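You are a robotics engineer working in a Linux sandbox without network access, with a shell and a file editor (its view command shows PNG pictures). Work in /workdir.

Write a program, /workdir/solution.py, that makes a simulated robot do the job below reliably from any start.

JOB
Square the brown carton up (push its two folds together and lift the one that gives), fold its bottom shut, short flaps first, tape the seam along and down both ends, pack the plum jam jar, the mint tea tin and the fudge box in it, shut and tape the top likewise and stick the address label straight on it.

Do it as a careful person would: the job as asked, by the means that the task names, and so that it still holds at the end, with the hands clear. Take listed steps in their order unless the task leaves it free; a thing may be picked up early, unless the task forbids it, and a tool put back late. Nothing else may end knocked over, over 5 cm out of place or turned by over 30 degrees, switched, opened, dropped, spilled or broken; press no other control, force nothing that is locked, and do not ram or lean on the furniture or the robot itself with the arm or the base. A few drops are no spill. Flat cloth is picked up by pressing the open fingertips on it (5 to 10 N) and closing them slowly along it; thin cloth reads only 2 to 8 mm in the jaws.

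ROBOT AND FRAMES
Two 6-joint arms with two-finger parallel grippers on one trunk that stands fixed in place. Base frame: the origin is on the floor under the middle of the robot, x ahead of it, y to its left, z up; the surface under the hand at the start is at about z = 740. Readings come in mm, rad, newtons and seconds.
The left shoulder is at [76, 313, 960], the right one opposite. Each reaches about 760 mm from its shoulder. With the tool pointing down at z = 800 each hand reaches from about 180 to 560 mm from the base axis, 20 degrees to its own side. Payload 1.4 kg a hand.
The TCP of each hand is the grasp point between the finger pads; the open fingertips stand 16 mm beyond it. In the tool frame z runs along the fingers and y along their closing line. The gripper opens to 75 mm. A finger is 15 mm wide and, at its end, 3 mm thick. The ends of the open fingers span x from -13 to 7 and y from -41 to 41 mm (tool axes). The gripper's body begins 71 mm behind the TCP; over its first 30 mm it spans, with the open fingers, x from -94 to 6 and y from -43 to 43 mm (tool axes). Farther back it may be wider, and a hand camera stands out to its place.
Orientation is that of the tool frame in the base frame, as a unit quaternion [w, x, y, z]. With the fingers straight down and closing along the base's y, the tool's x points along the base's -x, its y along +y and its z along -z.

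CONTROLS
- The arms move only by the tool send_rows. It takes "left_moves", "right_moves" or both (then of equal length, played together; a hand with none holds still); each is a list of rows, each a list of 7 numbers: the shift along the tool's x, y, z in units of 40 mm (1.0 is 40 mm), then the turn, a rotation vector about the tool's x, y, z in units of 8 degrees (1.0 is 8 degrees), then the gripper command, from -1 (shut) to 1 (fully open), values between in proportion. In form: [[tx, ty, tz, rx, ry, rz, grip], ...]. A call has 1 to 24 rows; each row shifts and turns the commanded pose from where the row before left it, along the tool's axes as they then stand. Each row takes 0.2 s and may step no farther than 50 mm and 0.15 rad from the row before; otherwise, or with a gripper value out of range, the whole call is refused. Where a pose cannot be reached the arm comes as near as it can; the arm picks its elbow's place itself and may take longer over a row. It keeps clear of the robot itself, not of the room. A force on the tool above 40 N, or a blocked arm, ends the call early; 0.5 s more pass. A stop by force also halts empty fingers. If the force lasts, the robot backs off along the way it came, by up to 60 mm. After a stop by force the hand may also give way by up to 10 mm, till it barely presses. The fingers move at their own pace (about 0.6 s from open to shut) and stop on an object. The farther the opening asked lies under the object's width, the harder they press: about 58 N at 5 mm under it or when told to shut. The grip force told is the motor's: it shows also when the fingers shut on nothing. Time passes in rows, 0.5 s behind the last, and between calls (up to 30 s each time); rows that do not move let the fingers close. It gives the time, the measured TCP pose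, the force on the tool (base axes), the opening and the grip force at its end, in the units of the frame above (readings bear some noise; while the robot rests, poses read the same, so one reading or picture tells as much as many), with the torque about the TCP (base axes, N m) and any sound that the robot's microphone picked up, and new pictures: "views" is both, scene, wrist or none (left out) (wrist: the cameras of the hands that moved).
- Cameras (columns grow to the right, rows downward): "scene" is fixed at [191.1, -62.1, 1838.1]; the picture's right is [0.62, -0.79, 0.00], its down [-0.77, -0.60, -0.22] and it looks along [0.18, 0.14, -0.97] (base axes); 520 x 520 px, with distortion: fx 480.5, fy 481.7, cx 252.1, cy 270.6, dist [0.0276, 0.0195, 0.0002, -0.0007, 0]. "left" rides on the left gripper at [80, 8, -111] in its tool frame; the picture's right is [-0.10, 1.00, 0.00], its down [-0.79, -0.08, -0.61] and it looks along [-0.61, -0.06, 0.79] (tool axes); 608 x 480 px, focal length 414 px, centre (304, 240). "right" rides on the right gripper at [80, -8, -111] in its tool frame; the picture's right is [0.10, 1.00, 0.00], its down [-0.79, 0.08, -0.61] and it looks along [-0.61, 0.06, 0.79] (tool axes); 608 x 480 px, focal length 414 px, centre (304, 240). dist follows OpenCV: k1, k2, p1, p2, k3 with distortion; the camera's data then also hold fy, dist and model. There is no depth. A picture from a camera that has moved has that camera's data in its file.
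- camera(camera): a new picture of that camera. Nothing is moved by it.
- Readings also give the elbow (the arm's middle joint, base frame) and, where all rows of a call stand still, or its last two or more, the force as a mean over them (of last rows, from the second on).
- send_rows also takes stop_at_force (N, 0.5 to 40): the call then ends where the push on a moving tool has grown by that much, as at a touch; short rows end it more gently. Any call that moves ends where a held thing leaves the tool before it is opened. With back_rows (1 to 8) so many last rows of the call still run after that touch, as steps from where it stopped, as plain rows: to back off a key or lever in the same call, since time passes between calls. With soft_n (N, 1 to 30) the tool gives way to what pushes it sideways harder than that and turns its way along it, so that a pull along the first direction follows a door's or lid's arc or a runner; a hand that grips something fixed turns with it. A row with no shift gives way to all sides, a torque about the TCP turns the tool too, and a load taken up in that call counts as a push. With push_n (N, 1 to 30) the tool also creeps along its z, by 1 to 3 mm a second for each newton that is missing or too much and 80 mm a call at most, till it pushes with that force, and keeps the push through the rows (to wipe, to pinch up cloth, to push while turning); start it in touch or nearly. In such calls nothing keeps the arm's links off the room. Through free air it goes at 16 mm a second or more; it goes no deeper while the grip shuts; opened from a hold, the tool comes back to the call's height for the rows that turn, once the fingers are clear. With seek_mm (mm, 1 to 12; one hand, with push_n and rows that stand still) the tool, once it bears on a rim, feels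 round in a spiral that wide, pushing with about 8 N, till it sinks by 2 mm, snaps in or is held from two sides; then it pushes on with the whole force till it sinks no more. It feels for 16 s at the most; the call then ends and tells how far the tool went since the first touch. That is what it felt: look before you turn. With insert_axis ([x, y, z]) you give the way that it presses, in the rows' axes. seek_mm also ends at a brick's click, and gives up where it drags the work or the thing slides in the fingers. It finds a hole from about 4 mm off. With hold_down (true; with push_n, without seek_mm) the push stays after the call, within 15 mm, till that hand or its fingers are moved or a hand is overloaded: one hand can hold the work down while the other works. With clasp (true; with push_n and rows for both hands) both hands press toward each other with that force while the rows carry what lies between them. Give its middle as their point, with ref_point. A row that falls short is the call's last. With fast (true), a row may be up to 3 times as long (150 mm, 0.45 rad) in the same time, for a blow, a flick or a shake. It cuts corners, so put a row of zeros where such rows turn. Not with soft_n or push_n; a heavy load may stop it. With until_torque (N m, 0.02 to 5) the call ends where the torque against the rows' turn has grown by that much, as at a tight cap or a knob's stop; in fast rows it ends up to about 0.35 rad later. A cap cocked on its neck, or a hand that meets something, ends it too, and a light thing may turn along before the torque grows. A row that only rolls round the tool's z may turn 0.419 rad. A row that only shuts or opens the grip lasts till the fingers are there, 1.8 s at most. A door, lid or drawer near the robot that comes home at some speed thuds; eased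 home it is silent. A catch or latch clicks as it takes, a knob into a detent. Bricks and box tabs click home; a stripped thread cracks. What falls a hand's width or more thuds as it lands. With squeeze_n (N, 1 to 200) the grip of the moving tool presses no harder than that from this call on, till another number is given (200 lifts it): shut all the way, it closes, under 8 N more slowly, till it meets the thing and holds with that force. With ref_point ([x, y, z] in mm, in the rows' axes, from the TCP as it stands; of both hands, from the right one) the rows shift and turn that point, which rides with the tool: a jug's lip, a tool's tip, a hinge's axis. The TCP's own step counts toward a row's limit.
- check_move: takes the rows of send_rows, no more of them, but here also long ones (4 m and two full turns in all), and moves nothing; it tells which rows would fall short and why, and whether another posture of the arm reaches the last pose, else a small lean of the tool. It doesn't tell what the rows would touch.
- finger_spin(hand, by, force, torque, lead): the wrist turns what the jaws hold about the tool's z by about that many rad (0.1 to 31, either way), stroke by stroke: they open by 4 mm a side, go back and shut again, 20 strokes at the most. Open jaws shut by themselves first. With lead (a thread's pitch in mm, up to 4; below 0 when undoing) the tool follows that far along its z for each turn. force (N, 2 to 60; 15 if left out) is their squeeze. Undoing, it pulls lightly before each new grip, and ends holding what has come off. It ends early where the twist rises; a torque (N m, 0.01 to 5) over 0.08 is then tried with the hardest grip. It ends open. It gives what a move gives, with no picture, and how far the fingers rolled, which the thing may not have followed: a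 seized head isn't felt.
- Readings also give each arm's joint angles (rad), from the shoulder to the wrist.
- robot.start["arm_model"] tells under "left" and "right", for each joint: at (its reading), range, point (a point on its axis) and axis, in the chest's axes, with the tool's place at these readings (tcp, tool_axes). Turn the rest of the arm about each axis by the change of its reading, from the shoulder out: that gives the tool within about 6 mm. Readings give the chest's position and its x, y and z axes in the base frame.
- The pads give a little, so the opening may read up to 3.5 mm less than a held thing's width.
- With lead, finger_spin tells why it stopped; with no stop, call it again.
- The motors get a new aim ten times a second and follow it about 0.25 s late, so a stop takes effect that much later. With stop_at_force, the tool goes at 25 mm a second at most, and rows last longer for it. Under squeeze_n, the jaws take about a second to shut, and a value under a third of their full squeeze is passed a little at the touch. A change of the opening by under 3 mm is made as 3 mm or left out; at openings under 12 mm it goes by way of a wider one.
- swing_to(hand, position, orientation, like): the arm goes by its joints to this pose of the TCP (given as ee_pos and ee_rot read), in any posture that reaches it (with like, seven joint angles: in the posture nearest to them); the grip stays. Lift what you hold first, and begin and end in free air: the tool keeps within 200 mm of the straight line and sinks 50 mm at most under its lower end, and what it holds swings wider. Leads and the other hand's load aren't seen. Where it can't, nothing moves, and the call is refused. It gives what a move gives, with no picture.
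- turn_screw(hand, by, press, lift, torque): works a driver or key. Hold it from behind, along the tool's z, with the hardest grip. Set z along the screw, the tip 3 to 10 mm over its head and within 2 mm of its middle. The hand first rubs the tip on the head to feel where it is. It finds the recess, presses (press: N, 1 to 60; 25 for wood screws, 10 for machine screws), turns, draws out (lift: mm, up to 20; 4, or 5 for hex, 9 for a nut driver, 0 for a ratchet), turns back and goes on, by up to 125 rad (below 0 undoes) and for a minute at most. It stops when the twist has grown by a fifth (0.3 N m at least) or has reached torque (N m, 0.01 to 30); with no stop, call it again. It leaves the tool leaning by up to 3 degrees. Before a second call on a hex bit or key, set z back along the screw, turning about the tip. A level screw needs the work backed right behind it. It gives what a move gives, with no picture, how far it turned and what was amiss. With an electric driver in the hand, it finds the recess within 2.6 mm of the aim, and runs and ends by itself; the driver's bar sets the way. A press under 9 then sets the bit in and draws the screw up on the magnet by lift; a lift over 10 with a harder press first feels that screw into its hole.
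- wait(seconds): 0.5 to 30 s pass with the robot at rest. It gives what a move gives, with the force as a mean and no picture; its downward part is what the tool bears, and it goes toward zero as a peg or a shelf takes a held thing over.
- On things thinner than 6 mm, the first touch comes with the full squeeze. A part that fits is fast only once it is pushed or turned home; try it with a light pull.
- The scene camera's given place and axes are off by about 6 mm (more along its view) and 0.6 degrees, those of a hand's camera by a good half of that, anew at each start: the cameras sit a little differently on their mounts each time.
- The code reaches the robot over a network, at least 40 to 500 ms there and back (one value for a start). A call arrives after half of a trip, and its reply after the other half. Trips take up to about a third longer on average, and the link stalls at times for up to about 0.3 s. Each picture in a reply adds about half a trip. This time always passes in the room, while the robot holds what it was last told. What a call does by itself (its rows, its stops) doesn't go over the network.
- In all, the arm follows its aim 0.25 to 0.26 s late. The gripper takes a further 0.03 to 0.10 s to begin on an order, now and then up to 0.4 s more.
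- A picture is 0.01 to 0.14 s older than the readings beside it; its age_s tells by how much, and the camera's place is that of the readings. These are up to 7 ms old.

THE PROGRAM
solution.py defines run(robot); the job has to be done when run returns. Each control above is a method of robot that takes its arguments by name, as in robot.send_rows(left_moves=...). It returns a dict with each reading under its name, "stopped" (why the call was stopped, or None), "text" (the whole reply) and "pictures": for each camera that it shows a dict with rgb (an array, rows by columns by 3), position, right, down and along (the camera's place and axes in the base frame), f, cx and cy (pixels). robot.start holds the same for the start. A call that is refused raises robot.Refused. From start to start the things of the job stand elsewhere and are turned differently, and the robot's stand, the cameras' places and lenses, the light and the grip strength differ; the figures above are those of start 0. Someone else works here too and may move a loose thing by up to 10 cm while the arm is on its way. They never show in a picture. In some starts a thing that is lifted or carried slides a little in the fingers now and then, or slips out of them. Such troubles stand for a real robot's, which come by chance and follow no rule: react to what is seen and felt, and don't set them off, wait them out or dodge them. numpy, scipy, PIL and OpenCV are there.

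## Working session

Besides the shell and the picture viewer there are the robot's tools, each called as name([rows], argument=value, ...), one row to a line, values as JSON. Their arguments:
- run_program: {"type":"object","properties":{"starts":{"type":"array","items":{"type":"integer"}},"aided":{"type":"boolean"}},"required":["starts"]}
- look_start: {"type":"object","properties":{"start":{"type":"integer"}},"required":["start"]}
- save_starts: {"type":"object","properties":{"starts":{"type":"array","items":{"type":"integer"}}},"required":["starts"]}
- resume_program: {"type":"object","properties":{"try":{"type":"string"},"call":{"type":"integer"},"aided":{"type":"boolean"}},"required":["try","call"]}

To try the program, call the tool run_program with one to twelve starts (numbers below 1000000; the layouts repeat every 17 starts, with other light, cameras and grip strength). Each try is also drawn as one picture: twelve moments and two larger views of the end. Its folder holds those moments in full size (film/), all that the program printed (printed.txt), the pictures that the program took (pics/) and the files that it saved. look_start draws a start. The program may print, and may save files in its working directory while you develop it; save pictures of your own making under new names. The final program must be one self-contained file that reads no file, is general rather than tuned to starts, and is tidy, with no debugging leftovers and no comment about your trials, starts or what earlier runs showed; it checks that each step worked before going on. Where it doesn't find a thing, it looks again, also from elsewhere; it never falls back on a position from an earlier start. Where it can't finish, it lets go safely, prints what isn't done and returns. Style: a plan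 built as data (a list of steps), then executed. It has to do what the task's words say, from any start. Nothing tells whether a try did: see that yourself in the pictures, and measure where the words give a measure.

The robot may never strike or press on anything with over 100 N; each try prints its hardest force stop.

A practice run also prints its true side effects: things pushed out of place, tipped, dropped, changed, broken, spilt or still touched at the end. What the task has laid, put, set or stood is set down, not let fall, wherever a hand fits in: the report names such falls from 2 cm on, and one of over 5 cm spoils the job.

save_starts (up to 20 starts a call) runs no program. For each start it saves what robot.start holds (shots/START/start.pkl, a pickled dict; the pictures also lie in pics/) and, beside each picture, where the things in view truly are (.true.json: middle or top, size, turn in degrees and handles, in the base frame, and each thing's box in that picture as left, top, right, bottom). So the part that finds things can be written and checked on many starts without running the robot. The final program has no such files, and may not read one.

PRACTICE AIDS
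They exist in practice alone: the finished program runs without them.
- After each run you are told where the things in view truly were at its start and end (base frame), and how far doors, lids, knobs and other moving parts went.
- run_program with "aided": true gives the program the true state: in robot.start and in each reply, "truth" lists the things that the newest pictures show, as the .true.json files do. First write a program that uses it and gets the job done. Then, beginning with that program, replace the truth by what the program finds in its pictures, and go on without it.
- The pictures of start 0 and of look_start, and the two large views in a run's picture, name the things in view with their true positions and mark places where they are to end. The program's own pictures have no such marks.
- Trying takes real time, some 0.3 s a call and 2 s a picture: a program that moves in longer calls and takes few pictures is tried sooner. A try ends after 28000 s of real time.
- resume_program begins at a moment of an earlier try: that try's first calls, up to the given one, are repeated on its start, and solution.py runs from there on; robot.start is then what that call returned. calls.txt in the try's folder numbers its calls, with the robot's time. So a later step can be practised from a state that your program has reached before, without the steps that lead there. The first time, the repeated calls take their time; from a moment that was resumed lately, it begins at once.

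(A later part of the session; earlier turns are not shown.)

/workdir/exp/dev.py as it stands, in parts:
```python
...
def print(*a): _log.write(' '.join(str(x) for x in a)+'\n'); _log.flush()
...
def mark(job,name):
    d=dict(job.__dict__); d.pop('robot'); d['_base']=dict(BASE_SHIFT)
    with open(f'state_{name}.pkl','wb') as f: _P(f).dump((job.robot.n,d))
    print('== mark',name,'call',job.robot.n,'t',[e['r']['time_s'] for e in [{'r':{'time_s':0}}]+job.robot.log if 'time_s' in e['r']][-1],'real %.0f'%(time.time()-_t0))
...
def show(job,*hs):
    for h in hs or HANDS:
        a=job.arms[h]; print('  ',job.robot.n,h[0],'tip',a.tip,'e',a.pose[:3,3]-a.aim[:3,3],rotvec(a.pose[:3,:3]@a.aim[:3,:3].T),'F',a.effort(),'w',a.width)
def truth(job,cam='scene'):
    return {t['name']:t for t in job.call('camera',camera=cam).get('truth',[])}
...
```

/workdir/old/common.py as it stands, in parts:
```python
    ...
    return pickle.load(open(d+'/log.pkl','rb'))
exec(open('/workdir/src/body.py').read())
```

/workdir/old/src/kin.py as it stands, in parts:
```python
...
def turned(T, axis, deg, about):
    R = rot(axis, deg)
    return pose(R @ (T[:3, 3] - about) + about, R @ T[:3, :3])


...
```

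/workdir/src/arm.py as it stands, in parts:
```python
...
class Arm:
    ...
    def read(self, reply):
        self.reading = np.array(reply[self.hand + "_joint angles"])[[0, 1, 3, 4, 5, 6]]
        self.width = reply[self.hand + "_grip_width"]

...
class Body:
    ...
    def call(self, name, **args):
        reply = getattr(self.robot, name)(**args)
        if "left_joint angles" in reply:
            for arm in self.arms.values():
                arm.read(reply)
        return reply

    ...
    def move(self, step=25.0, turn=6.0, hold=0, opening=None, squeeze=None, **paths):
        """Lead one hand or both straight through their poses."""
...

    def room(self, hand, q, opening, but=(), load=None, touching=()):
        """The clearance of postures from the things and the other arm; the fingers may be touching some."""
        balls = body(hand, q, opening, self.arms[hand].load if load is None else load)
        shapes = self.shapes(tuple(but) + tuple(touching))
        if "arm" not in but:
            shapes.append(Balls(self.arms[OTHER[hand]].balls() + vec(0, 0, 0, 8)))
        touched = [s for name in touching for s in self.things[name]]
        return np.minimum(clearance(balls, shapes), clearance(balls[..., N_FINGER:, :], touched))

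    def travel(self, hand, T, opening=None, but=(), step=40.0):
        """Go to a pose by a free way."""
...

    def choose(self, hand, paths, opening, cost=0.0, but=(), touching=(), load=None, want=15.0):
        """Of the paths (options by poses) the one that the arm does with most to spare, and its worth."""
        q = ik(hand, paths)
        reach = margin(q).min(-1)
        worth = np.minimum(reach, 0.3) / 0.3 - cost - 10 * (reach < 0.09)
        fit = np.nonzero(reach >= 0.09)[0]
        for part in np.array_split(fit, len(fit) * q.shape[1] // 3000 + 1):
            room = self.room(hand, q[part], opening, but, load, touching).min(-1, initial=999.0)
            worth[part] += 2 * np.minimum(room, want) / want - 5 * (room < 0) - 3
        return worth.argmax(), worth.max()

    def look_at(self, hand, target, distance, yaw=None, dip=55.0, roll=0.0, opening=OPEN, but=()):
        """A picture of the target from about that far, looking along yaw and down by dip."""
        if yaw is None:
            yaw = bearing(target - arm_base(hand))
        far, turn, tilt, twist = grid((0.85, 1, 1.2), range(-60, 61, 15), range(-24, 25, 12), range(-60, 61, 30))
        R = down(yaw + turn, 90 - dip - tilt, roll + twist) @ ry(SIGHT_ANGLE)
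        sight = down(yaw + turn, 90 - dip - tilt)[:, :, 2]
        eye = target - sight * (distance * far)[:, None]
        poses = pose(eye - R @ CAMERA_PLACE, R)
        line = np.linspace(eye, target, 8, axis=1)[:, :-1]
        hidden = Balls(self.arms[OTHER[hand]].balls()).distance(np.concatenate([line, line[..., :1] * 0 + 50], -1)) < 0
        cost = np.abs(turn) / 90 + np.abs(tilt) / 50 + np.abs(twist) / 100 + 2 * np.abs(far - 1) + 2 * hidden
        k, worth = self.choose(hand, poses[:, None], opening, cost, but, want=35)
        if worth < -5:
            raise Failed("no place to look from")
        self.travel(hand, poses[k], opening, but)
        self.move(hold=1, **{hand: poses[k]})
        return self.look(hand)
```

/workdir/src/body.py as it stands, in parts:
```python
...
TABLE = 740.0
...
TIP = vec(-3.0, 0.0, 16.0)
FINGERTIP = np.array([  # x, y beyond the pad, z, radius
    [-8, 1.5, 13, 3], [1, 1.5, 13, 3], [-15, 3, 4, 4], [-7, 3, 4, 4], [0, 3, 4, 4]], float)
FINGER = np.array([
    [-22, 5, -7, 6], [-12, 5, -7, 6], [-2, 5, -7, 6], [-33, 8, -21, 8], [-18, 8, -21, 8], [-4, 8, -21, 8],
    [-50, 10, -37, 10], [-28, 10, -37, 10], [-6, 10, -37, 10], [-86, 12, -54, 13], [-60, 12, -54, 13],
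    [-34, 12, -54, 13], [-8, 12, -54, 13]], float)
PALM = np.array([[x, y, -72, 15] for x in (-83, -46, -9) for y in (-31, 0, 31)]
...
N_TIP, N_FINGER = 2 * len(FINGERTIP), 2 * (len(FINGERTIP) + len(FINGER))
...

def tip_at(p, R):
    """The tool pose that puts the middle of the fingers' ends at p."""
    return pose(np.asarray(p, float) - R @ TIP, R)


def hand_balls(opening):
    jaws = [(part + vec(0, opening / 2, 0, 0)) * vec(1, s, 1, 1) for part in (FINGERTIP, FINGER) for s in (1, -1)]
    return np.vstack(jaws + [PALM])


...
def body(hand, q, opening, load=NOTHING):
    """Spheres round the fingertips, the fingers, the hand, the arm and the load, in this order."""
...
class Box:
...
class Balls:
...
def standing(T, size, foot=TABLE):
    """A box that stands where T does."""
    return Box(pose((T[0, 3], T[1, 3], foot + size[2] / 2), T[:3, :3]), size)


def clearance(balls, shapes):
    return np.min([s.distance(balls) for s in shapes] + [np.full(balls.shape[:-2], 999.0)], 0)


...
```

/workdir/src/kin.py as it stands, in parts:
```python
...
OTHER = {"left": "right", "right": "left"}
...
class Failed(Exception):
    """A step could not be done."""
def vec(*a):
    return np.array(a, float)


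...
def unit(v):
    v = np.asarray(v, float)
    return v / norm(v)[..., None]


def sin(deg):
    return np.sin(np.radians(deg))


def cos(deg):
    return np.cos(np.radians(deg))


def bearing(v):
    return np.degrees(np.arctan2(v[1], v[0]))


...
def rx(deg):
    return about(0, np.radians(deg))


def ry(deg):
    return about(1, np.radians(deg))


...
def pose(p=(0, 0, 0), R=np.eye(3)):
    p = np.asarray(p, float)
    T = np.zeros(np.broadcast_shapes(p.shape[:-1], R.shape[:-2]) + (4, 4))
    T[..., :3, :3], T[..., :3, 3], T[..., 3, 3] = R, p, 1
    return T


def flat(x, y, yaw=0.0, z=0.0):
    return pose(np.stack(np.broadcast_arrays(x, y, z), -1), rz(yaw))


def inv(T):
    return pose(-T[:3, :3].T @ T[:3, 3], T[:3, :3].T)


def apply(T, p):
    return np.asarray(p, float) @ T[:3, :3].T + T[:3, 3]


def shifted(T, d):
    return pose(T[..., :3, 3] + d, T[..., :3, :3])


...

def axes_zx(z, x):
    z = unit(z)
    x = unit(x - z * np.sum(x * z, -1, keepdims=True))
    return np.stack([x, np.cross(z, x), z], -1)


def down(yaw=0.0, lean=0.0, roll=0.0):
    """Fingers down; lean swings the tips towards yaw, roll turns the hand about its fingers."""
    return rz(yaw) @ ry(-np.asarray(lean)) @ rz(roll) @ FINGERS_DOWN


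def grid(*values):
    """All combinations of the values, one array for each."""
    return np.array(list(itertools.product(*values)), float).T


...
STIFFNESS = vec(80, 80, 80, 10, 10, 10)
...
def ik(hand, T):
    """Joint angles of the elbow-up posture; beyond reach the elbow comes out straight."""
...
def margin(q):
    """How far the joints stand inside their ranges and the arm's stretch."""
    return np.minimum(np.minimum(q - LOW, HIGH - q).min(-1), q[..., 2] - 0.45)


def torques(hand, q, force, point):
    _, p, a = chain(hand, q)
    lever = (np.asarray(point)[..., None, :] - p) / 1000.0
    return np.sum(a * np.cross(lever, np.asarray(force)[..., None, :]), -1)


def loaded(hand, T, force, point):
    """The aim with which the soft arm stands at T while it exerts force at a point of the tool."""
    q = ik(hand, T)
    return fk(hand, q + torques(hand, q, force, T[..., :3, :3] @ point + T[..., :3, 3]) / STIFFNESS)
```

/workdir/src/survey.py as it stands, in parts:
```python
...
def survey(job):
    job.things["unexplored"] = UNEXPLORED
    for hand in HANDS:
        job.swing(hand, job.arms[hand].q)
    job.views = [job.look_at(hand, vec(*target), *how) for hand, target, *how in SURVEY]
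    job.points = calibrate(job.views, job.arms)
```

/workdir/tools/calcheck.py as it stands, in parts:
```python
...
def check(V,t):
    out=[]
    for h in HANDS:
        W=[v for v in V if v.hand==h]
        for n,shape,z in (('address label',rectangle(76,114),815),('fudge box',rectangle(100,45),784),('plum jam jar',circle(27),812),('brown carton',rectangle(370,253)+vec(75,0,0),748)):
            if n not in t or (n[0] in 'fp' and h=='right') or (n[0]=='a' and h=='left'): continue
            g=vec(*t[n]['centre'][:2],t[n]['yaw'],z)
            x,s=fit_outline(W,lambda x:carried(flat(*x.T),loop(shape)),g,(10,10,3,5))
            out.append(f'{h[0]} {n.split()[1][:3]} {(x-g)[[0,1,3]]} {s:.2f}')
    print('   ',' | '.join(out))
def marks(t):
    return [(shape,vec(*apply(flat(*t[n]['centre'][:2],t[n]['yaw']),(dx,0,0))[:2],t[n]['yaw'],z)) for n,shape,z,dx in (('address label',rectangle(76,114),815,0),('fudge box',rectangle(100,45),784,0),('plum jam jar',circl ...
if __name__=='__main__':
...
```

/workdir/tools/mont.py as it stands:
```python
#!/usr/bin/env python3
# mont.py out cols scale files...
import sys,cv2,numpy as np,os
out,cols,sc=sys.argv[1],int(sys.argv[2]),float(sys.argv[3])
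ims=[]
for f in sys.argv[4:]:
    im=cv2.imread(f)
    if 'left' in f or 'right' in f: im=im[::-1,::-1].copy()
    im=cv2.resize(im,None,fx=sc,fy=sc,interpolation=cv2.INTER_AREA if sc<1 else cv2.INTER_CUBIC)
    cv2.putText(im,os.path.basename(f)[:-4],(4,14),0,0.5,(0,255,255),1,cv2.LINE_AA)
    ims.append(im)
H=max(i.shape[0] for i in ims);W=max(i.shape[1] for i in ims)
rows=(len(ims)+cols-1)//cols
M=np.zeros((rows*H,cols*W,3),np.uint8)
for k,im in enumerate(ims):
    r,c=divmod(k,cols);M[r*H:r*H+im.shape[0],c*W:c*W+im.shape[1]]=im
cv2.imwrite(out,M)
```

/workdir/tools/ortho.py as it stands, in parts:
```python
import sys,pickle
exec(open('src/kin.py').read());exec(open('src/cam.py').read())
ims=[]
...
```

View /tmp/o.png

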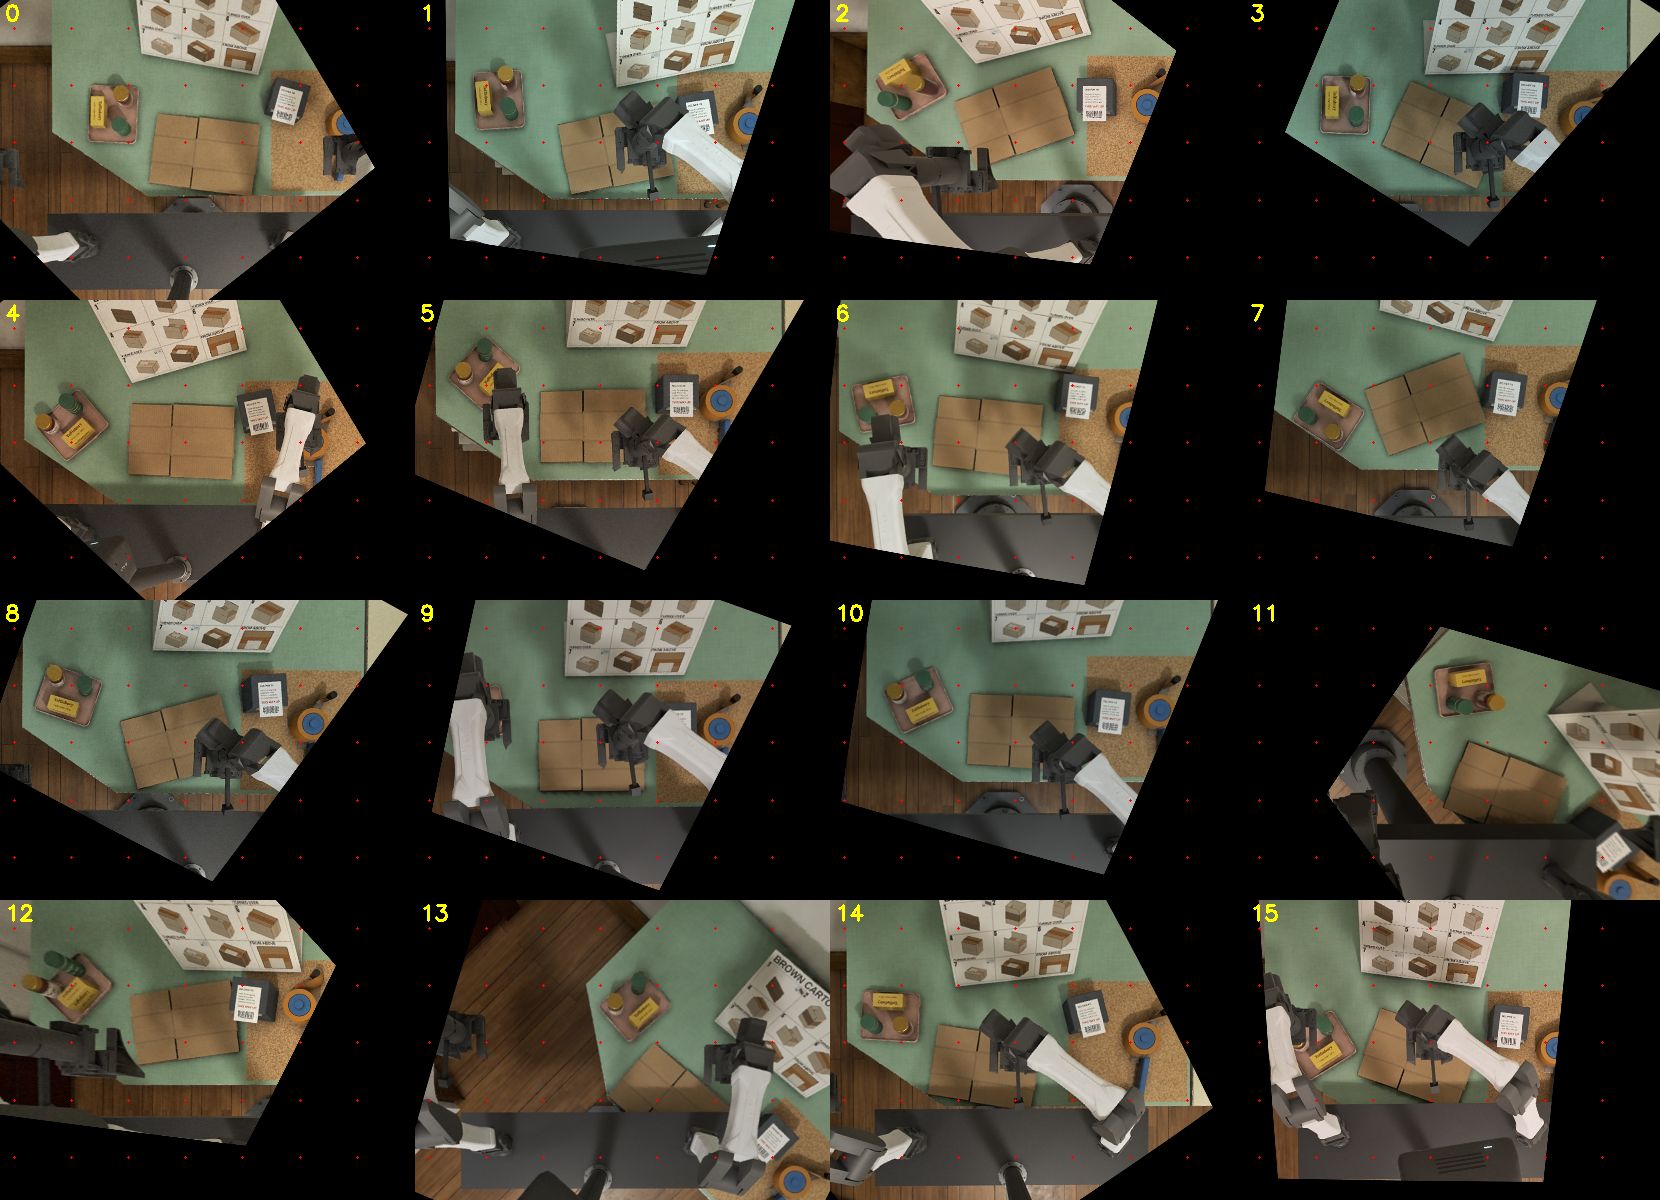

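```bash
cd /workdir && tail -n 30 exp/e5.py exp/e6.py exp/e7.py exp/e8.py exp/e9.py | cut -c1-190
```

```text
==> exp/e5.py <==
RESUME=('008_start10',6)
F=pose((449,54,0),rot(Z,-3))   # front wall centre; y along the wall
RL=rot(X,-35)@down(0,30); RR=rot(X,12)@down(10,38)
yA=112; yB=-263
def P(h,y,z,f,R):
    T=F@tipT((0,y,z),R); return loaded(h,T,F[:3,:3]@vec(*f),apply(T,TIP))
def wall(B):
    for t in B.last['truth']:
        if t['name'] in('brown carton left wall','brown carton right wall'): return t['now']
    return 0
def main(B):
    zl,zr=733,752
    for f in (8,12,16,20,24,28,32):
        B.go(left=P('left',yA,zl,(0,-f,-2),RL),right=P('right',yB+7,zr+4,(0,f,0),RR),step=4,views='wrist',hold=2)
        B.angles()
        if wall(B)>5: break

==> exp/e6.py <==
RESUME=('009_start10',16)
RR=rot(X,12)@down(10,38)
def main(B):
    yC=-68
    def R(phi,off=0,r=140):
        a=np.radians(phi)
        return tipT((450,yC-r*np.cos(a)-off*np.sin(a),750+r*np.sin(a)-off*np.cos(a)),RR)
    for phi in (100,115,130,145):
        B.go(right=[R(p,-18) for p in np.linspace(90,phi,4)],step=10,hold=2,views='scene');B.angles()
        B.go(right=[R(p,10) for p in np.linspace(phi,55,6)],step=15,hold=2,views='scene');B.angles()
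        B.call('wait',seconds=5);B.cam('scene');B.angles()
        B.go(right=[R(p,10) for p in np.linspace(55,90,4)],step=15)

==> exp/e7.py <==
RESUME=('011_start10',36)
def clampT(h,Bx,off=0,f=0,g=55,l0=60):
    s=SIDE[h]
    R=rot(Y,-l0)@rot(X,s*g)@rot(Z,-90*s)@D0
    T=Bx@pose(vec(0,-s*(113.5+off),0)-R@TIP,R)
    return loaded(h,T,Bx[:3,1]*s*f,apply(T,TIP)) if f else T
def both(B,boxes,**kw):
    k={a:kw.pop(a) for a in ('off','f') if a in kw}
    return B.go(left=[clampT('left',b,**k) for b in boxes],right=[clampT('right',b,**k) for b in boxes],**kw)
def main(B):
    obstacles(10)
    B.cam('scene'); pb(B)
    Bx=pose((459,27,818.5))
    B.go(left=shifted(B.cmd['left'],vec(0,25,10)),right=shifted(B.cmd['right'],vec(0,-25,30)))
    B.go(left=shifted(B.cmd['left'],vec(0,10,120)))
    both(B,[shifted(Bx,vec(0,0,110))],off=35,grip=0.3)
    both(B,[shifted(Bx,vec(0,0,10))],off=20,views='both');B.angles()
    both(B,[shifted(Bx,vec(0,0,10))],f=9,step=8,hold=2,views='scene');B.angles()
    def at(a,lift):
        zc=740+78*np.cos(np.radians(a))+127*np.sin(np.radians(a))
        return pose((459-39*a/90,27,zc+lift),rot(Y,a))
    both(B,[at(0,25),at(15,25),at(30,25),at(45,25)],f=9,step=15,turn=5,views='scene');B.angles()
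    both(B,[at(60,25),at(75,25),at(90,25)],f=9,step=15,turn=5,hold=2,views='both');B.angles();pb(B)
    both(B,[at(90,-8)],f=9,step=8,hold=2,views='scene');B.angles();pb(B)
    both(B,[at(90,-4)],off=25,step=10,hold=2,views='scene');B.angles();pb(B)

==> exp/e8.py <==
RESUME=('011_start10',36)
def key(a,ex,b,lift=0,sg=25,yaw=0,depth=45,y=27):
    Bx=pose((ex,y,740+lift),rot(Z,yaw)@rot(Y,a))@pose((-127,0,78.5))
    H=Bx@pose((-50.5,0,77),rot(Y,b))
    return H@pose(vec(-depth,0,0),rot(Y,-90)@rot(X,sg)@rot(Z,90)@D0)
def main(B):
    obstacles(10)
    B.go(left=shifted(B.cmd['left'],vec(0,25,10)),right=shifted(B.cmd['right'],vec(0,-25,30)))
    B.go(left=shifted(B.cmd['left'],vec(0,10,150)),right=shifted(B.cmd['right'],vec(0,0,60)))
    B.go(left=aim(vec(430,20,880),380,-75,30,22))
    T=key(0,586,0)
    T=pose(T[:3,3],key(0,586,22)[:3,:3])
    B.go(right=[shifted(T@pose((0,0,-70)),vec(0,0,50)),T@pose((0,0,-60))],grip=0.6,views='both');B.angles()
    B.go(right=T,step=15,views='wrist');B.angles()
    B.setgrip('right',-1,views='scene');B.angles()
    for k in ((20,530,15,0),(40,460,5,0),(60,400,-5,0),(75,350,-10,0),(90,340,-12,0)):
        B.go(right=key(*k,sg=25+k[0]/4),step=20,turn=5,views='scene',hold=1);B.angles();pb(B)
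    B.cam('left')
    B.setgrip('right',0.3,views='scene');B.angles();pb(B)
    B.go(right=B.cmd['right']@pose((0,0,-70)),views='scene');B.angles();pb(B)

==> exp/e9.py <==
RESUME=('014_start10',50)
S=pose((414,35.5,0),rot(Z,-5))
def sh(h,phi,off=0,r=55,lean=28):
    s=SIDE[h];a=np.radians(phi);o=3.5+3+off
    R=down(70*s,lean)
    return S@pose(vec(0,-s*(110-r*np.sin(a)+o*np.cos(a)),913+r*np.cos(a)+o*np.sin(a))-R@TIP,R)
def both(B,phis,off=0,**kw): 
    B.go(left=[sh('left',p,off) for p in phis],right=[sh('right',p,off) for p in phis],**kw);B.angles()
def main(B):
    obstacles(10)
    B.go(right=shifted(B.cmd['right'],vec(0,-40,50)))
    B.go(left=shifted(sh("left",0,35,lean=45),vec(0,0,45)),right=shifted(sh("right",0,35,lean=45),vec(0,0,45)),grip=-1)
    both(B,[0],22,views='both')
    for phi,t in((90,1),(90,10),(115,1),(140,1),(140,10)):
        both(B,np.linspace(0,phi,7),step=12,views='scene');B.call('wait',seconds=t)
        both(B,np.linspace(phi,0,5),15,step=20,views='scene')
    B.call('wait',seconds=20);B.cam('scene');B.angles()
```

```bash
cd /workdir && ls runs/004_start4/pics/*.png | xargs -n1 basename | tr '\n' ' '; python3 tools/mont.py /tmp/o.png 4 0.62 $(ls runs/004_start4/pics/*_right.png | sed -n '2,13p')
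```

```text
000_left.png 000_right.png 000_scene.png 001_right.png 002_right.png 004_right.png 005_right.png 008_right.png 009_right.png 010_right.png 012_right.png 013_right.png 014_right.png 014_scene.png 015_right.png 015_scene.png 016_left.png 016_scene.png 017_right.png 017_scene.png 018_left.png 
```

View /tmp/o.png

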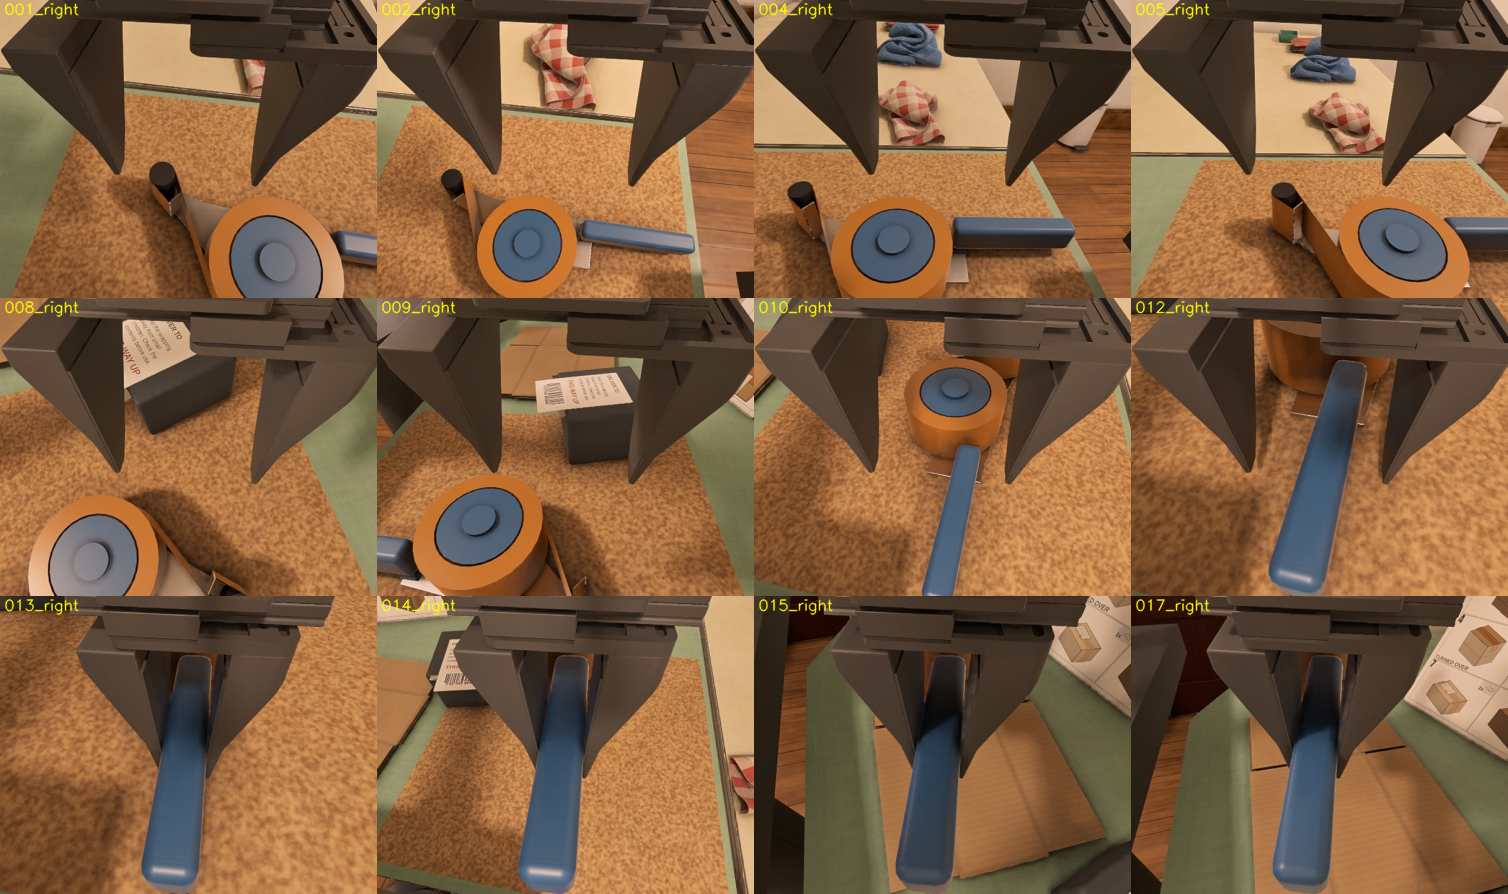

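```bash
cd /workdir && python3 - <<'E'
import cv2,numpy as np
P='runs/004_start4/pics/'
def c(f,x,y,w,s):
    im=cv2.imread(P+f)[::-1,::-1]; return cv2.resize(cv2.getRectSubPix(np.ascontiguousarray(im),(w,w),(x,y)),(s,s),interpolation=cv2.INTER_CUBIC)
cv2.imwrite('/tmp/o.png',np.hstack([c('001_right.png',290,350,200,500),c('002_right.png',160,330,160,500),c('005_right.png',290,370,180,500)]))
E
```

```text
(no output)
```

View /tmp/o.png

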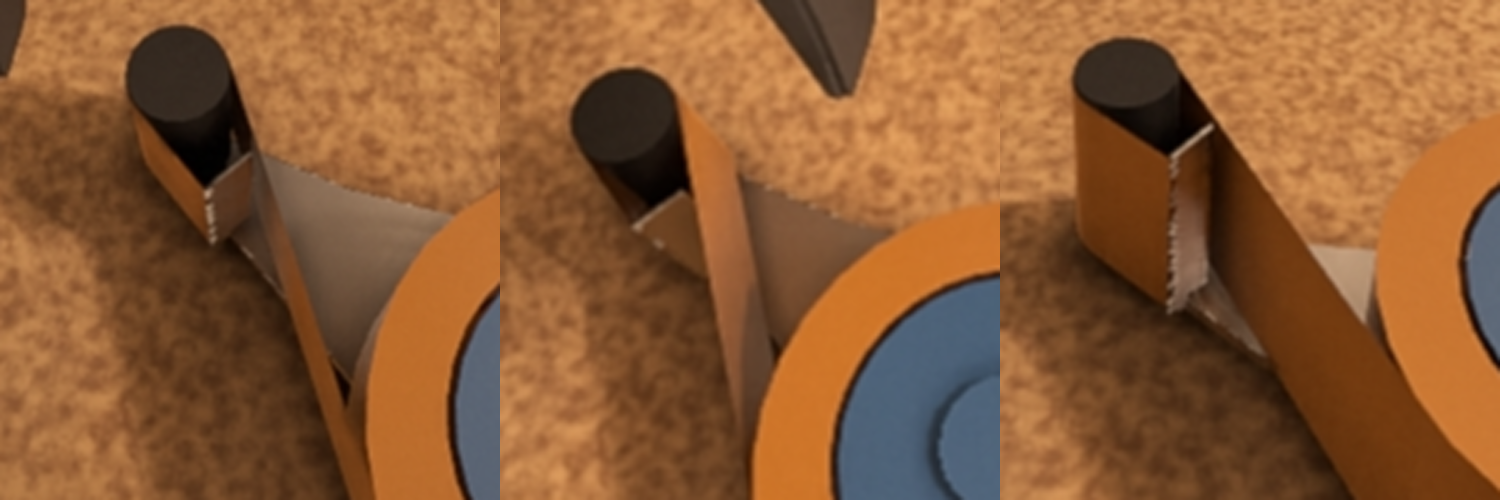

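```bash
cd /workdir && cat > tools/sub.py <<'E'
def sub(f,*pairs):
    f='/workdir/'+f; s=open(f).read()
    for a,b in zip(pairs[::2],pairs[1::2]):
        assert a in s,(f,a); s=s.replace(a,b)
    open(f,'w').write(s)
E
python3 - <<'E'
exec(open('/workdir/tools/sub.py').read())
sub('src/body.py','[-8, 1.5, 13, 3], [1, 1.5, 13, 3], [-15, 3, 4, 4], [-7, 3, 4, 4], [0, 3, 4, 4]','[-10, 1.5, 13, 3], [4, 1.5, 13, 3], [-15, 3, 4, 4], [-6, 3, 4, 4], [3, 3, 4, 4]',
'[-12, 5, -7, 6], [-2, 5, -7, 6], [-33, 8, -21, 8], [-18, 8, -21, 8], [-4, 8, -21, 8]','[-11, 5, -7, 6], [1, 5, -7, 6], [-33, 8, -21, 8], [-17, 8, -21, 8], [-1, 8, -21, 8]',
'[-28, 10, -37, 10], [-6, 10, -37, 10]','[-27, 10, -37, 10], [-3, 10, -37, 10]','[-34, 12, -54, 13], [-8, 12, -54, 13]','[-33, 12, -54, 13], [-6, 12, -54, 13]',
'''def hand_balls(''','''def touch_at(p, normal, R):
    """The tool pose in which the shut fingers' ends just touch a surface at p."""
    corners = np.array([(x, y, 16.0) for x in (-11, 6) for y in (-3, 3)]) @ np.swapaxes(R, -1, -2)
    depth = np.sum((corners - (R @ TIP)[..., None, :]) * normal[..., None, :], -1).min(-1, keepdims=True)
    return tip_at(p - normal * depth, R)


def hand_balls(''')
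sub('src/kin.py','''def inv(T):
    return pose(-T[:3, :3].T @ T[:3, 3], T[:3, :3].T)''','''def inv(T):
    return np.linalg.inv(T)''','''def axes_zx(''','''def turned(R):
    return pose((0, 0, 0), R)


def axes_zx(''','''def loaded(hand, T, force, point):''','''def loaded(hand, T, force, point=(-3.0, 0.0, 16.0)):''')
E
cat > src/carton.py <<'E'

# ---------------------------------------------------------------- the carton's shape

LONG, SHORT, BOARD, FLAP = 220.0, 150.0, 3.5, 76.0
WALL_LENGTH = vec(LONG, SHORT, LONG, SHORT)
HALF_DEPTH = vec(50.5, 47.0, 50.5, 47.0)
LYING = np.column_stack([-Y, Z, -X])


def panel_frames(shear, flaps):
    """Frames of the four walls, then of the upper and the lower flaps: x along the hinge, y inward, z outward."""
    shear, flaps = np.asarray(shear, float)[..., None], np.asarray(flaps, float)
    across = vec(-1, 0, 1, 0) * SHORT / 2
    walls = flat(vec(0, 1, 0, -1) * LONG / 2 + across * cos(shear), across * sin(shear),
                 vec(0, 0, 180, 180) + vec(0, 1, 0, 1) * shear)
    upper = walls @ pose(HALF_DEPTH[:, None] * Z, rx(-flaps[..., :4]))
    lower = walls @ turned(ry(180)) @ pose(HALF_DEPTH[:, None] * Z, rx(-flaps[..., 4:]))
    return np.concatenate(np.broadcast_arrays(walls, upper, lower), -3)


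def lying_pose(place, shear):
    """The carton's frame when it lies on the wall whose middle is at place (x, y, yaw), its bottom to the robot."""
    offset = np.stack(np.broadcast_arrays(0.0, -SHORT / 2 * cos(shear), TABLE + BOARD + SHORT / 2 * sin(shear)), -1)
    return flat(*place) @ pose(offset, LYING)


class Carton:
    """Walls 0 and 2 are the long ones. Flaps 0 to 3 are at the end being worked on; 0 degrees is open, 90 shut."""

    def __init__(self, T, shear=90.0, flaps=(0,) * 8):
        self.T, self.shear, self.flaps = T, shear, np.array(flaps, float)

    def frames(self):
        return self.T @ panel_frames(self.shear, self.flaps)

    def shapes(self, but=()):
        parts = [((0, -BOARD / 2, 0), (a, BOARD, 2 * h)) for a, h in zip(WALL_LENGTH, HALF_DEPTH)]
        parts += [((0, -BOARD / 2, FLAP / 2), (a - 2 * BOARD, BOARD, FLAP)) for a in np.tile(WALL_LENGTH, 2)]
        return [Box(F @ pose(p), size) for k, (F, (p, size)) in enumerate(zip(self.frames(), parts)) if k not in but]

    def base(self):
        """Place (x, y, yaw) of the wall that the lying carton rests on."""
        return vec(*self.frames()[0, :2, 3], bearing(-self.T[:3, 2]))
E
cat > exp/aid.py <<'E'

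# ---- truth stand-ins
def all_truth(job):
    t={}
    for e in job.robot.log:
        for x in e['r'].get('truth',[]): t[x['name']]=x
    return t
def true_carton(t,old=None):
    W=['front','right','back','left']; fl=np.zeros(8) if old is None else old[1].copy(); sh=2.0 if old is None else old[0]; A=[];B=[]
    for n,e in t.items():
        w=n.split()[2:]
        if not n.startswith('brown carton') or 'now' not in e: continue
        if w[1]=='wall': sh=180-e['now'] if w[0]=='back' else e['now']
        else: fl[W.index(w[0])+4*(w[1]=='top')]=e['now']
    S=Carton(np.eye(4),sh,fl).shapes()
    for n,e in t.items():
        w=n.split()[2:]
        if not n.startswith('brown carton') or w==['inside']: continue
        k=0 if not w else W.index(w[0])+{'wall':0,'bottom':4,'top':8}[w[1]]
        A.append(S[k].T[:3,3]); B.append(e['centre'])
        if 'axis' in e and k>3: A.append(Carton(np.eye(4),sh,fl).frames()[k,:3,3]); B.append(e['pivot'])
    A,B=np.array(A),np.array(B,float); R=Rotation.align_vectors(B-B.mean(0),A-A.mean(0))[0].as_matrix()
    return pose(B.mean(0)-R@A.mean(0),R),sh,fl
def peek(job,cams=('scene',),say=True):
    t={}
    for c in cams: t.update(truth(job,c))
    T,sh,fl=true_carton(t,getattr(job,'_tc',None)); job._tc=(sh,fl)
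    if T[2,2]<-0.7: T,sh,fl=T@turned(rx(180)),180-sh,fl[[6,5,4,7,2,1,0,3]]
    if say: print('  ',job.robot.n,'T',T[:3,3],'z',(T[:3,2]*100).round(),'x',(T[:3,0]*100).round(),'sh',sh,'fl',fl.astype(int))
    return Carton(T,sh,fl)
def true_things(job):
    t={x['name']:x for x in job.robot.start['truth']}; t.update(all_truth(job))
    F=lambda n:flat(*t[n]['centre'][:2],t[n]['yaw'])
    job.things.pop('unexplored',None)
    job.things['feeder']=[standing(F('label feeder'),(120,118,75)),standing(F('address label'),(76,114,8),810)]
    job.things['tray']=[standing(F('gift tray'),(200,170,12))]
    for n in ('plum jam jar','mint tea tin','fudge box'): job.things[n]=[standing(F(n),t[n]['size'],744)]
    job.things['gun']=[standing(F('blue tape gun'),(307,125,58))]
    P=job.points; P=P[(P[:,2]>830)&(P[:,2]<1010)&(P[:,0]<900)&(np.abs(P[:,1])<500)&(P[:,0]>560)]
    best=max((np.linalg.lstsq(np.c_[P[k,1:],np.ones(3)],P[k,0],rcond=None)[0] for k in job.rng.integers(len(P),size=(200,3))),key=lambda c:np.sum(np.abs(np.c_[P[:,1:],np.ones(len(P))]@c-P[:,0])<3))
    P=P[np.abs(np.c_[P[:,1:],np.ones(len(P))]@best-P[:,0])<3]
    R=axes_zx(vec(1,-best[0],-best[1]),-Z); c=P.mean(0); y=P@R[:,1]; c=c+R[:,1]*((y.min()+y.max())/2-c@R[:,1]); c=c+R[:,0]*(872-c[2])/R[2,0]
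    job.things['leaflet']=[Box(pose(c+R[:,2]*40,R),(310,460,80))]
    print('leaflet',c,R[:,2]*100,np.ptp(y)); job.t0=t
E
cat > exp/s1.py <<'E'
def main(job):
    survey(job); true_things(job); job.carton=peek(job,('scene','left','right')); print(job.carton.base())
    mark(job,'survey')
E
echo "src/kin.py src/cam.py src/body.py src/arm.py src/calib.py src/fit.py src/carton.py src/survey.py" > src/ORDER
sed -i 's#exp/dev.py#exp/dev.py exp/aid.py#' tools/b; tools/b exp/s1.py no
```

```text
(no output)
```

run_program(starts=[10], aided=true)

```text
start 10: the program ran to its end; ended at 90 s after 66 calls; force stops 0; side effects: none; picture: runs/019_start10/film.png
truly, at the start (base frame, mm): brown carton middle [449.0, 54.0, 742.0], turned -93.0 degrees; plum jam jar middle [568.0, 406.0, 778.0], turned -66.0 degrees; brown carton inside top [404.0, 57.0, 818.0], turned -93.0 degrees; mint tea tin middle [611.0, 310.0, 779.0], turned -66.0 degrees; fudge box middle [513.0, 320.0, 764.0], turned -64.0 degrees; address label middle [485.0, -311.0, 815.0], turned -96.0 degrees; brown carton back bottom flap middle [352.0, -91.0, 751.0], turned to 0.0 degrees (shut 90.0, open 0.0); brown carton back wall middle [441.0, -95.0, 751.0], turned to 178.0 degrees (shut 90.0, open 0.0); brown carton front bottom flap middle [360.0, 59.0, 742.0], turned to 0.0 degrees (shut 90.0, open 0.0); brown carton left bottom flap middle [366.0, 94.0, 748.0], turned to 0.0 degrees (shut 90.0, open 0.0); brown carton left wall middle [451.0, 89.0, 748.0], turned to 2.0 degrees (shut 90.0, open 0.0); brown carton back top flap middle [530.0, -100.0, 751.0], turned to 0.0 degrees (shut 90.0, open 0.0); brown carton front top flap middle [538.0, 50.0, 742.0], turned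 to 0.0 degrees (shut 90.0, open 0.0); brown carton left top flap middle [536.0, 85.0, 748.0], turned to 0.0 degrees (shut 90.0, open 0.0); label feeder middle [511.0, -314.0, 777.0], turned -96.0 degrees
truly, at the end (base frame, mm): plum jam jar middle [568.0, 406.0, 778.0], turned -66.0 degrees; brown carton inside top [404.0, 57.0, 818.0], turned -93.0 degrees; mint tea tin middle [611.0, 310.0, 779.0], turned -66.0 degrees; fudge box middle [513.0, 320.0, 764.0], turned -64.0 degrees; address label middle [485.0, -311.0, 815.0], turned -96.0 degrees; gift tray middle [554.0, 339.0, 746.0], turned -66.0 degrees; blue tape gun middle [473.0, -493.0, 769.0], turned 1.0 degrees; label feeder middle [511.0, -314.0, 777.0], turned -96.0 degrees; brown carton right bottom flap middle [354.0, -126.0, 744.0], turned to -0.0 degrees (shut 90.0, open 0.0); brown carton right wall middle [439.0, -131.0, 744.0], turned to 2.0 degrees (shut 90.0, open 0.0); brown carton back bottom flap middle [352.0, -91.0, 751.0], turned to 0.0 degrees (shut 90.0, open 0.0); brown carton left wall middle [451.0, 89.0, 748.0], turned to 2.0 degrees (shut 90.0, open 0.0); brown carton left bottom flap middle [366.0, 94.0, 748.0], turned to 0.0 degrees (shut 90.0, open 0.0); brown carton back wall middle [441.0, -95.0, 751.0], turned to 178.0 degrees (shut 90.0, open 0.0); brown carton right top flap middle [524.0, -135.0, 744.0], turned to -0.0 degrees (shut 90.0, open 0.0); brown carton left top flap middle [536.0, 85.0, 748.0], turned to 0.0 degrees (shut 90.0, open 0.0)
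truly, parts that move: brown carton back bottom flap turns from 90 (shut) to 0 (open) degrees: 0 at the start, 0 to 0 on the way, 0 at the end; brown carton back wall turns from 90 (shut) to 0 (open) degrees: 178 at the start, 178 to 178 on the way, 178 at the end; brown carton front bottom flap turns from 90 (shut) to 0 (open) degrees: 0 at the start, 0 to 0 on the way, 0 at the end; brown carton left bottom flap turns from 90 (shut) to 0 (open) degrees: 0 at the start, 0 to 0 on the way, 0 at the end; brown carton left wall turns from 90 (shut) to 0 (open) degrees: 2 at the start, 2 to 2 on the way, 2 at the end; brown carton back top flap turns from 90 (shut) to 0 (open) degrees: 0 at the start, 0 to 0 on the way, 0 at the end; brown carton front top flap turns from 90 (shut) to 0 (open) degrees: 0 at the start, 0 to 0 on the way, 0 at the end; brown carton left top flap turns from 90 (shut) to 0 (open) degrees: 0 at the start, 0 to 0 on the way, 0 at the end
```

```bash
cd /workdir && cat $(tools/last)/out.txt
```

```text
leaflet [ 844.8 -109.8  872. ] [ 85.7   4.2 -51.4] 381.8386375406051
   66 T [445.1 -20.6 746.3] z [-100.    5.    0.] x [  -5. -100.   -1.] sh 2.0 fl [0 0 0 0 0 0 0 0]
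[449.   54.3  -3.1]
== mark survey call 66 t 84.3 real 82
```

```bash
cd /workdir && python3 - <<'E'
exec(open('/workdir/tools/sub.py').read())
sub('src/arm.py','''    def choose(self, hand, paths, opening, cost=0.0, but=(), touching=(), load=None, want=15.0):
        """Of the paths (options by poses) the one that the arm does with most to spare, and its worth."""
        q = ik(hand, paths)
        reach = margin(q).min(-1)
        worth = np.minimum(reach, 0.3) / 0.3 - cost - 10 * (reach < 0.09)
        fit = np.nonzero(reach >= 0.09)[0]
        for part in np.array_split(fit, len(fit) * q.shape[1] // 3000 + 1):
            room = self.room(hand, q[part], opening, but, load, touching).min(-1, initial=999.0)
            worth[part] += 2 * np.minimum(room, want) / want - 5 * (room < 0) - 3
        return worth.argmax(), worth.max()
''','''    def choose(self, hand, paths, opening, cost=0.0, want=15.0, **near):
        """Of the paths (options by poses) the one that the arm does with most to spare, and its worth.

        The worth is 0 less the cost where there is plenty of reach and room, and under -5 where either is lacking.
        """
        q = ik(hand, paths)
        reach = margin(q).min(-1)
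        hope = np.minimum(reach, 0.3) / 0.3 - 1 - cost - 10 * (reach < 0.09)
        order, best = np.argsort(-hope), (None, -np.inf)
        for part in np.array_split(order, len(order) * q.shape[1] // 600 + 1):
            if hope[part[0]] <= best[1]:
                break
            room = self.room(hand, q[part], opening, **near).min(-1)
            worth = hope[part] + 2 * np.minimum(room, want) / want - 2 - 5 * (room < 0)
            best = max(best, (part[worth.argmax()], worth.max()), key=lambda option: option[1])
        return best

    def best(self, hand, paths, *args, **how):
        k, worth = self.choose(hand, paths, *args, **how)
        if worth < -5:
            raise Failed(f"no room or reach for the {hand} hand")
        return paths[k]
''','k, worth = self.choose(hand, poses[:, None], opening, cost, but, want=35)\n        if worth < -5:\n            raise Failed("no place to look from")\n        self.travel(hand, poses[k], opening, but)\n        self.move(hold=1, **{hand: poses[k]})',
'T, = self.best(hand, poses[:, None], opening, cost, want=35, but=but)\n        self.travel(hand, T, opening, but)\n        self.move(hold=1, **{hand: T})',
'''    def room(self, hand, q, opening, but=(), load=None, touching=()):
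        """The clearance of postures from the things and the other arm; the fingers may be touching some."""
        balls = body(hand, q, opening, self.arms[hand].load if load is None else load)
        shapes = self.shapes(tuple(but) + tuple(touching))
        if "arm" not in but:
            shapes.append(Balls(self.arms[OTHER[hand]].balls() + vec(0, 0, 0, 8)))
        touched = [s for name in touching for s in self.things[name]]
        return np.minimum(clearance(balls, shapes), clearance(balls[..., N_FINGER:, :], touched))
''','''    def room(self, hand, q, opening, but=(), touching=(), holding=(), load=None, other=None, also=None):
        """The clearance of postures from the things and the other arm.

        The fingertips may be touching some things, the fingers holding some; also lists further shapes for each pose.
        """
        balls = body(hand, q, opening, self.arms[hand].load if load is None else load)
        shapes = self.shapes((*but, *touching, *holding))
        if "arm" not in but:
            shapes.append(Balls((self.arms[OTHER[hand]].balls() if other is None else other) + vec(0, 0, 0, 8)))
        near = balls + np.where(np.arange(balls.shape[-2]) < N_FINGER, -9.0, 0.0)[:, None] * vec(0, 0, 0, 1)
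        near[..., :N_TIP, 3] = -99
        room = np.minimum(clearance(balls, shapes), clearance(near, [s for n in touching for s in self.things[n]]))
        room = np.minimum(room, clearance(balls[..., N_FINGER:, :], [s for n in holding for s in self.things[n]]))
        for k, shapes in enumerate(also or ()):
            room[..., k] = np.minimum(room[..., k], clearance(near[..., k, :, :], shapes))
        return room
''')
sub('src/kin.py','''def loaded(hand''','''def give(hand, T, direction):
    """By how many mm the fingertips yield to a newton."""
    return 1000 * np.sum(torques(hand, ik(hand, T), direction, T[..., :3, 3]) ** 2 / STIFFNESS, -1)


def loaded(hand''')
sub('src/body.py','''def tip_at(p, R):''','''YAW, LEAN, TWIST = grid(range(-180, 180, 15), range(0, 91, 10), range(-180, 180, 20))
YAW, LEAN, TWIST = (a[(LEAN > 0) | (YAW == 0)] for a in (YAW, LEAN, TWIST))
ATTITUDES = down(YAW, LEAN, TWIST - YAW)


def tip_at(p, R):''')
E
cat > exp/q1.py <<'E'
RESUME=('19','survey')
def press_and_slide(job,goal):
    c=job.carton; F0,F1=flat(*c.base()),flat(*goal); paths={}
    job.things['carton']=c.shapes()
    for h,y in (('left',80),('right',-230)):
        p=np.array([apply(F,(0,y,748+d)) for F,d in ((F0,50),(F0,0),(F1,0),(F1,50))])
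        paths[h]=job.best(h,touch_at(p,Z,ATTITUDES[:,None]),0,LEAN/60,but=('arm','carton'),touching=('table',))
        job.travel(h,paths[h][0],0)
    f=0.45*unit(paths['left'][2,:3,3]+paths['right'][2,:3,3]-paths['left'][1,:3,3]-paths['right'][1,:3,3])
    job.move(step=8,**{h:[P[1],loaded(h,P[1],-6*Z),loaded(h,P[1],6*(f-Z)),loaded(h,P[2],6*(f-Z))] for h,P in paths.items()},hold=1); show(job)
    job.move(step=12,**{h:[loaded(h,P[2],-4*Z),P[2],P[3]] for h,P in paths.items()})
def main(job):
    press_and_slide(job,(430,80,0))
    c=job.carton=peek(job); print(c.base()); job.things['carton']=c.shapes()
    mark(job,'slid')
    F=flat(*c.base()); n=F[:3,1]
    for h,y,s in (('left',110,1),('right',-260,-1)):
      for top in (90,112,135):
        P=touch_at(apply(F,(0,y,743)),s*n,ATTITUDES[:,None]); g=give(h,P[:,0],n)
        also=[Carton(lying_pose(c.base(),top),top).shapes()] if h=='left' else None
        k,w=job.choose(h,P,0,g/2,but=('arm','carton'),touching=('table',),also=also)
        print('#',h,top,YAW[k],LEAN[k],TWIST[k],'give',g[k].round(1),'w',round(w+g[k]/2,2),np.degrees(ik(h,P[k,0])))
E
tools/b exp/q1.py 10
```

```text
resume 019_start10 call 66
    T,sh,fl=true_carton(t,getattr(job,'_tc',None)); job._tc=(sh,fl)
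            ~~~~~~~~~~~^^^^^^^^^^^^^^^^^^^^^^^^^^^
  File "solution.py", line 997, in true_carton
    A,B=np.array(A),np.array(B,float); R=Rotation.align_vectors(B-B.mean(0),A-A.mean(0))[0].as_matrix()
                                         ~~~~~~~~~~~~~~~~~~~~~~^^^^^^^^^^^^^^^^^^^^^^^^^
  File "scipy/spatial/transform/_rotation.pyx", line 3510, in scipy.spatial.transform._rotation.Rotation.align_vectors
ValueError: Expected input `a` to have shape (3,) or (N, 3), got (0,)

solution.py:997: RuntimeWarning: Mean of empty slice.
  A,B=np.array(A),np.array(B,float); R=Rotation.align_vectors(B-B.mean(0),A-A.mean(0))[0].as_matrix()
numpy/_core/_methods.py:144: RuntimeWarning: invalid value encountered in scalar divide
  ret = ret.dtype.type(ret / rcount)
```

```bash
cd /workdir && sed -i "s/^def peek(job,cams=('scene',),say=True):/&\n    if globals().get('DRY'): return job.carton/" exp/aid.py && time tools/b exp/q1.py 10
```

```text
resume 019_start10 call 66
# left 90 -75.0 50.0 -20.0 give 3.6 w -0.16 [  1.   49.1 103.5   9.1  42.6 -10.9]
# left 112 -60.0 60.0 20.0 give 3.1 w -1.71 [ -3.2  51.  120.3 -29.4  39.4  35.3]
# left 135 -60.0 60.0 40.0 give 2.9 w -8.54 [ -4.3  53.3 120.1 -30.3  38.7  53.9]
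# right 90 -75.0 50.0 20.0 give 3.9 w 0.0 [ 33.4  65.4  74.5  60.8 136.6  22.4]
# right 112 -75.0 50.0 20.0 give 3.9 w 0.0 [ 33.4  65.4  74.5  60.8 136.6  22.4]
# right 135 -75.0 50.0 20.0 give 3.9 w 0.0 [ 33.4  65.4  74.5  60.8 136.6  22.4]
real	0m1.068s
user	0m1.173s
sys	0m0.076s
```

```bash
cd /workdir && python3 - <<'E'
s=open('exp/q1.py').read()
s=s[:s.index("    F=flat(*c.base()); n")]+'''    F=flat(*c.base()); n=F[:3,1]; P={}
    for h,y,s in (('left',110,1),('right',-260,-1)):
        away=-s*ATTITUDES[:,:,2]@n
        p=apply(F,[(0,y+s*12,790),(0,y+s*8,743),(0,y,743)]); Q=touch_at(p,s*n,ATTITUDES[:,None]); g=give(h,Q[:,1],n)
        P[h]=job.best(h,Q,0,g/2+4*np.abs(away-0.65)+3*np.abs(ATTITUDES[:,:,0]@n),want=8,but=('arm','carton'),touching=('table',))
        print('#',h,P[h][0,:3,2]*100,P[h][0,:3,0]*100,give(h,P[h][1],n),np.degrees(ik(h,P[h][1])))
        job.travel(h,P[h][0],0)
    job.move(step=8,hold=1,**{h:[P[h][1],loaded(h,P[h][1],-3*Z)] for h in P}); show(job)
    L,R=P['left'][2],P['right'][2]
    def go(f,up):
        job.move(step=6,hold=1,left=loaded('left',L,-f*n-(3+f/3)*Z),right=loaded('right',shifted(R,up*Z),f*n-Z*(2 if up==0 else -f*up/370)))
        show(job); return peek(job).shear
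    go(5,0); go(9,0)
    mark(job,'touch')
    for f,up in ((9,8),(9,16),(10,25),(12,25),(14,25),(16,25),(18,25),(20,25),(22,25)):
        if go(f,up)>20: break
    job.call('camera',camera='left');job.call('camera',camera='right')
'''
open('exp/q1.py','w').write(s)
E
tools/b exp/q1.py 10
```

```text
resume 019_start10 call 66
# left [ 38.3 -66.3 -64.3] [-80.3  10.5 -58.7] 3.8771859568336757 [  1.8  42.5 119.1 -13.7  49.4  -6. ]
# right [ 62.1  16.6 -76.6] [-78.2   5.8 -62.1] 4.61598413121306 [ 10.9  28.  143.6 -31.5  87.4  11.9]
```

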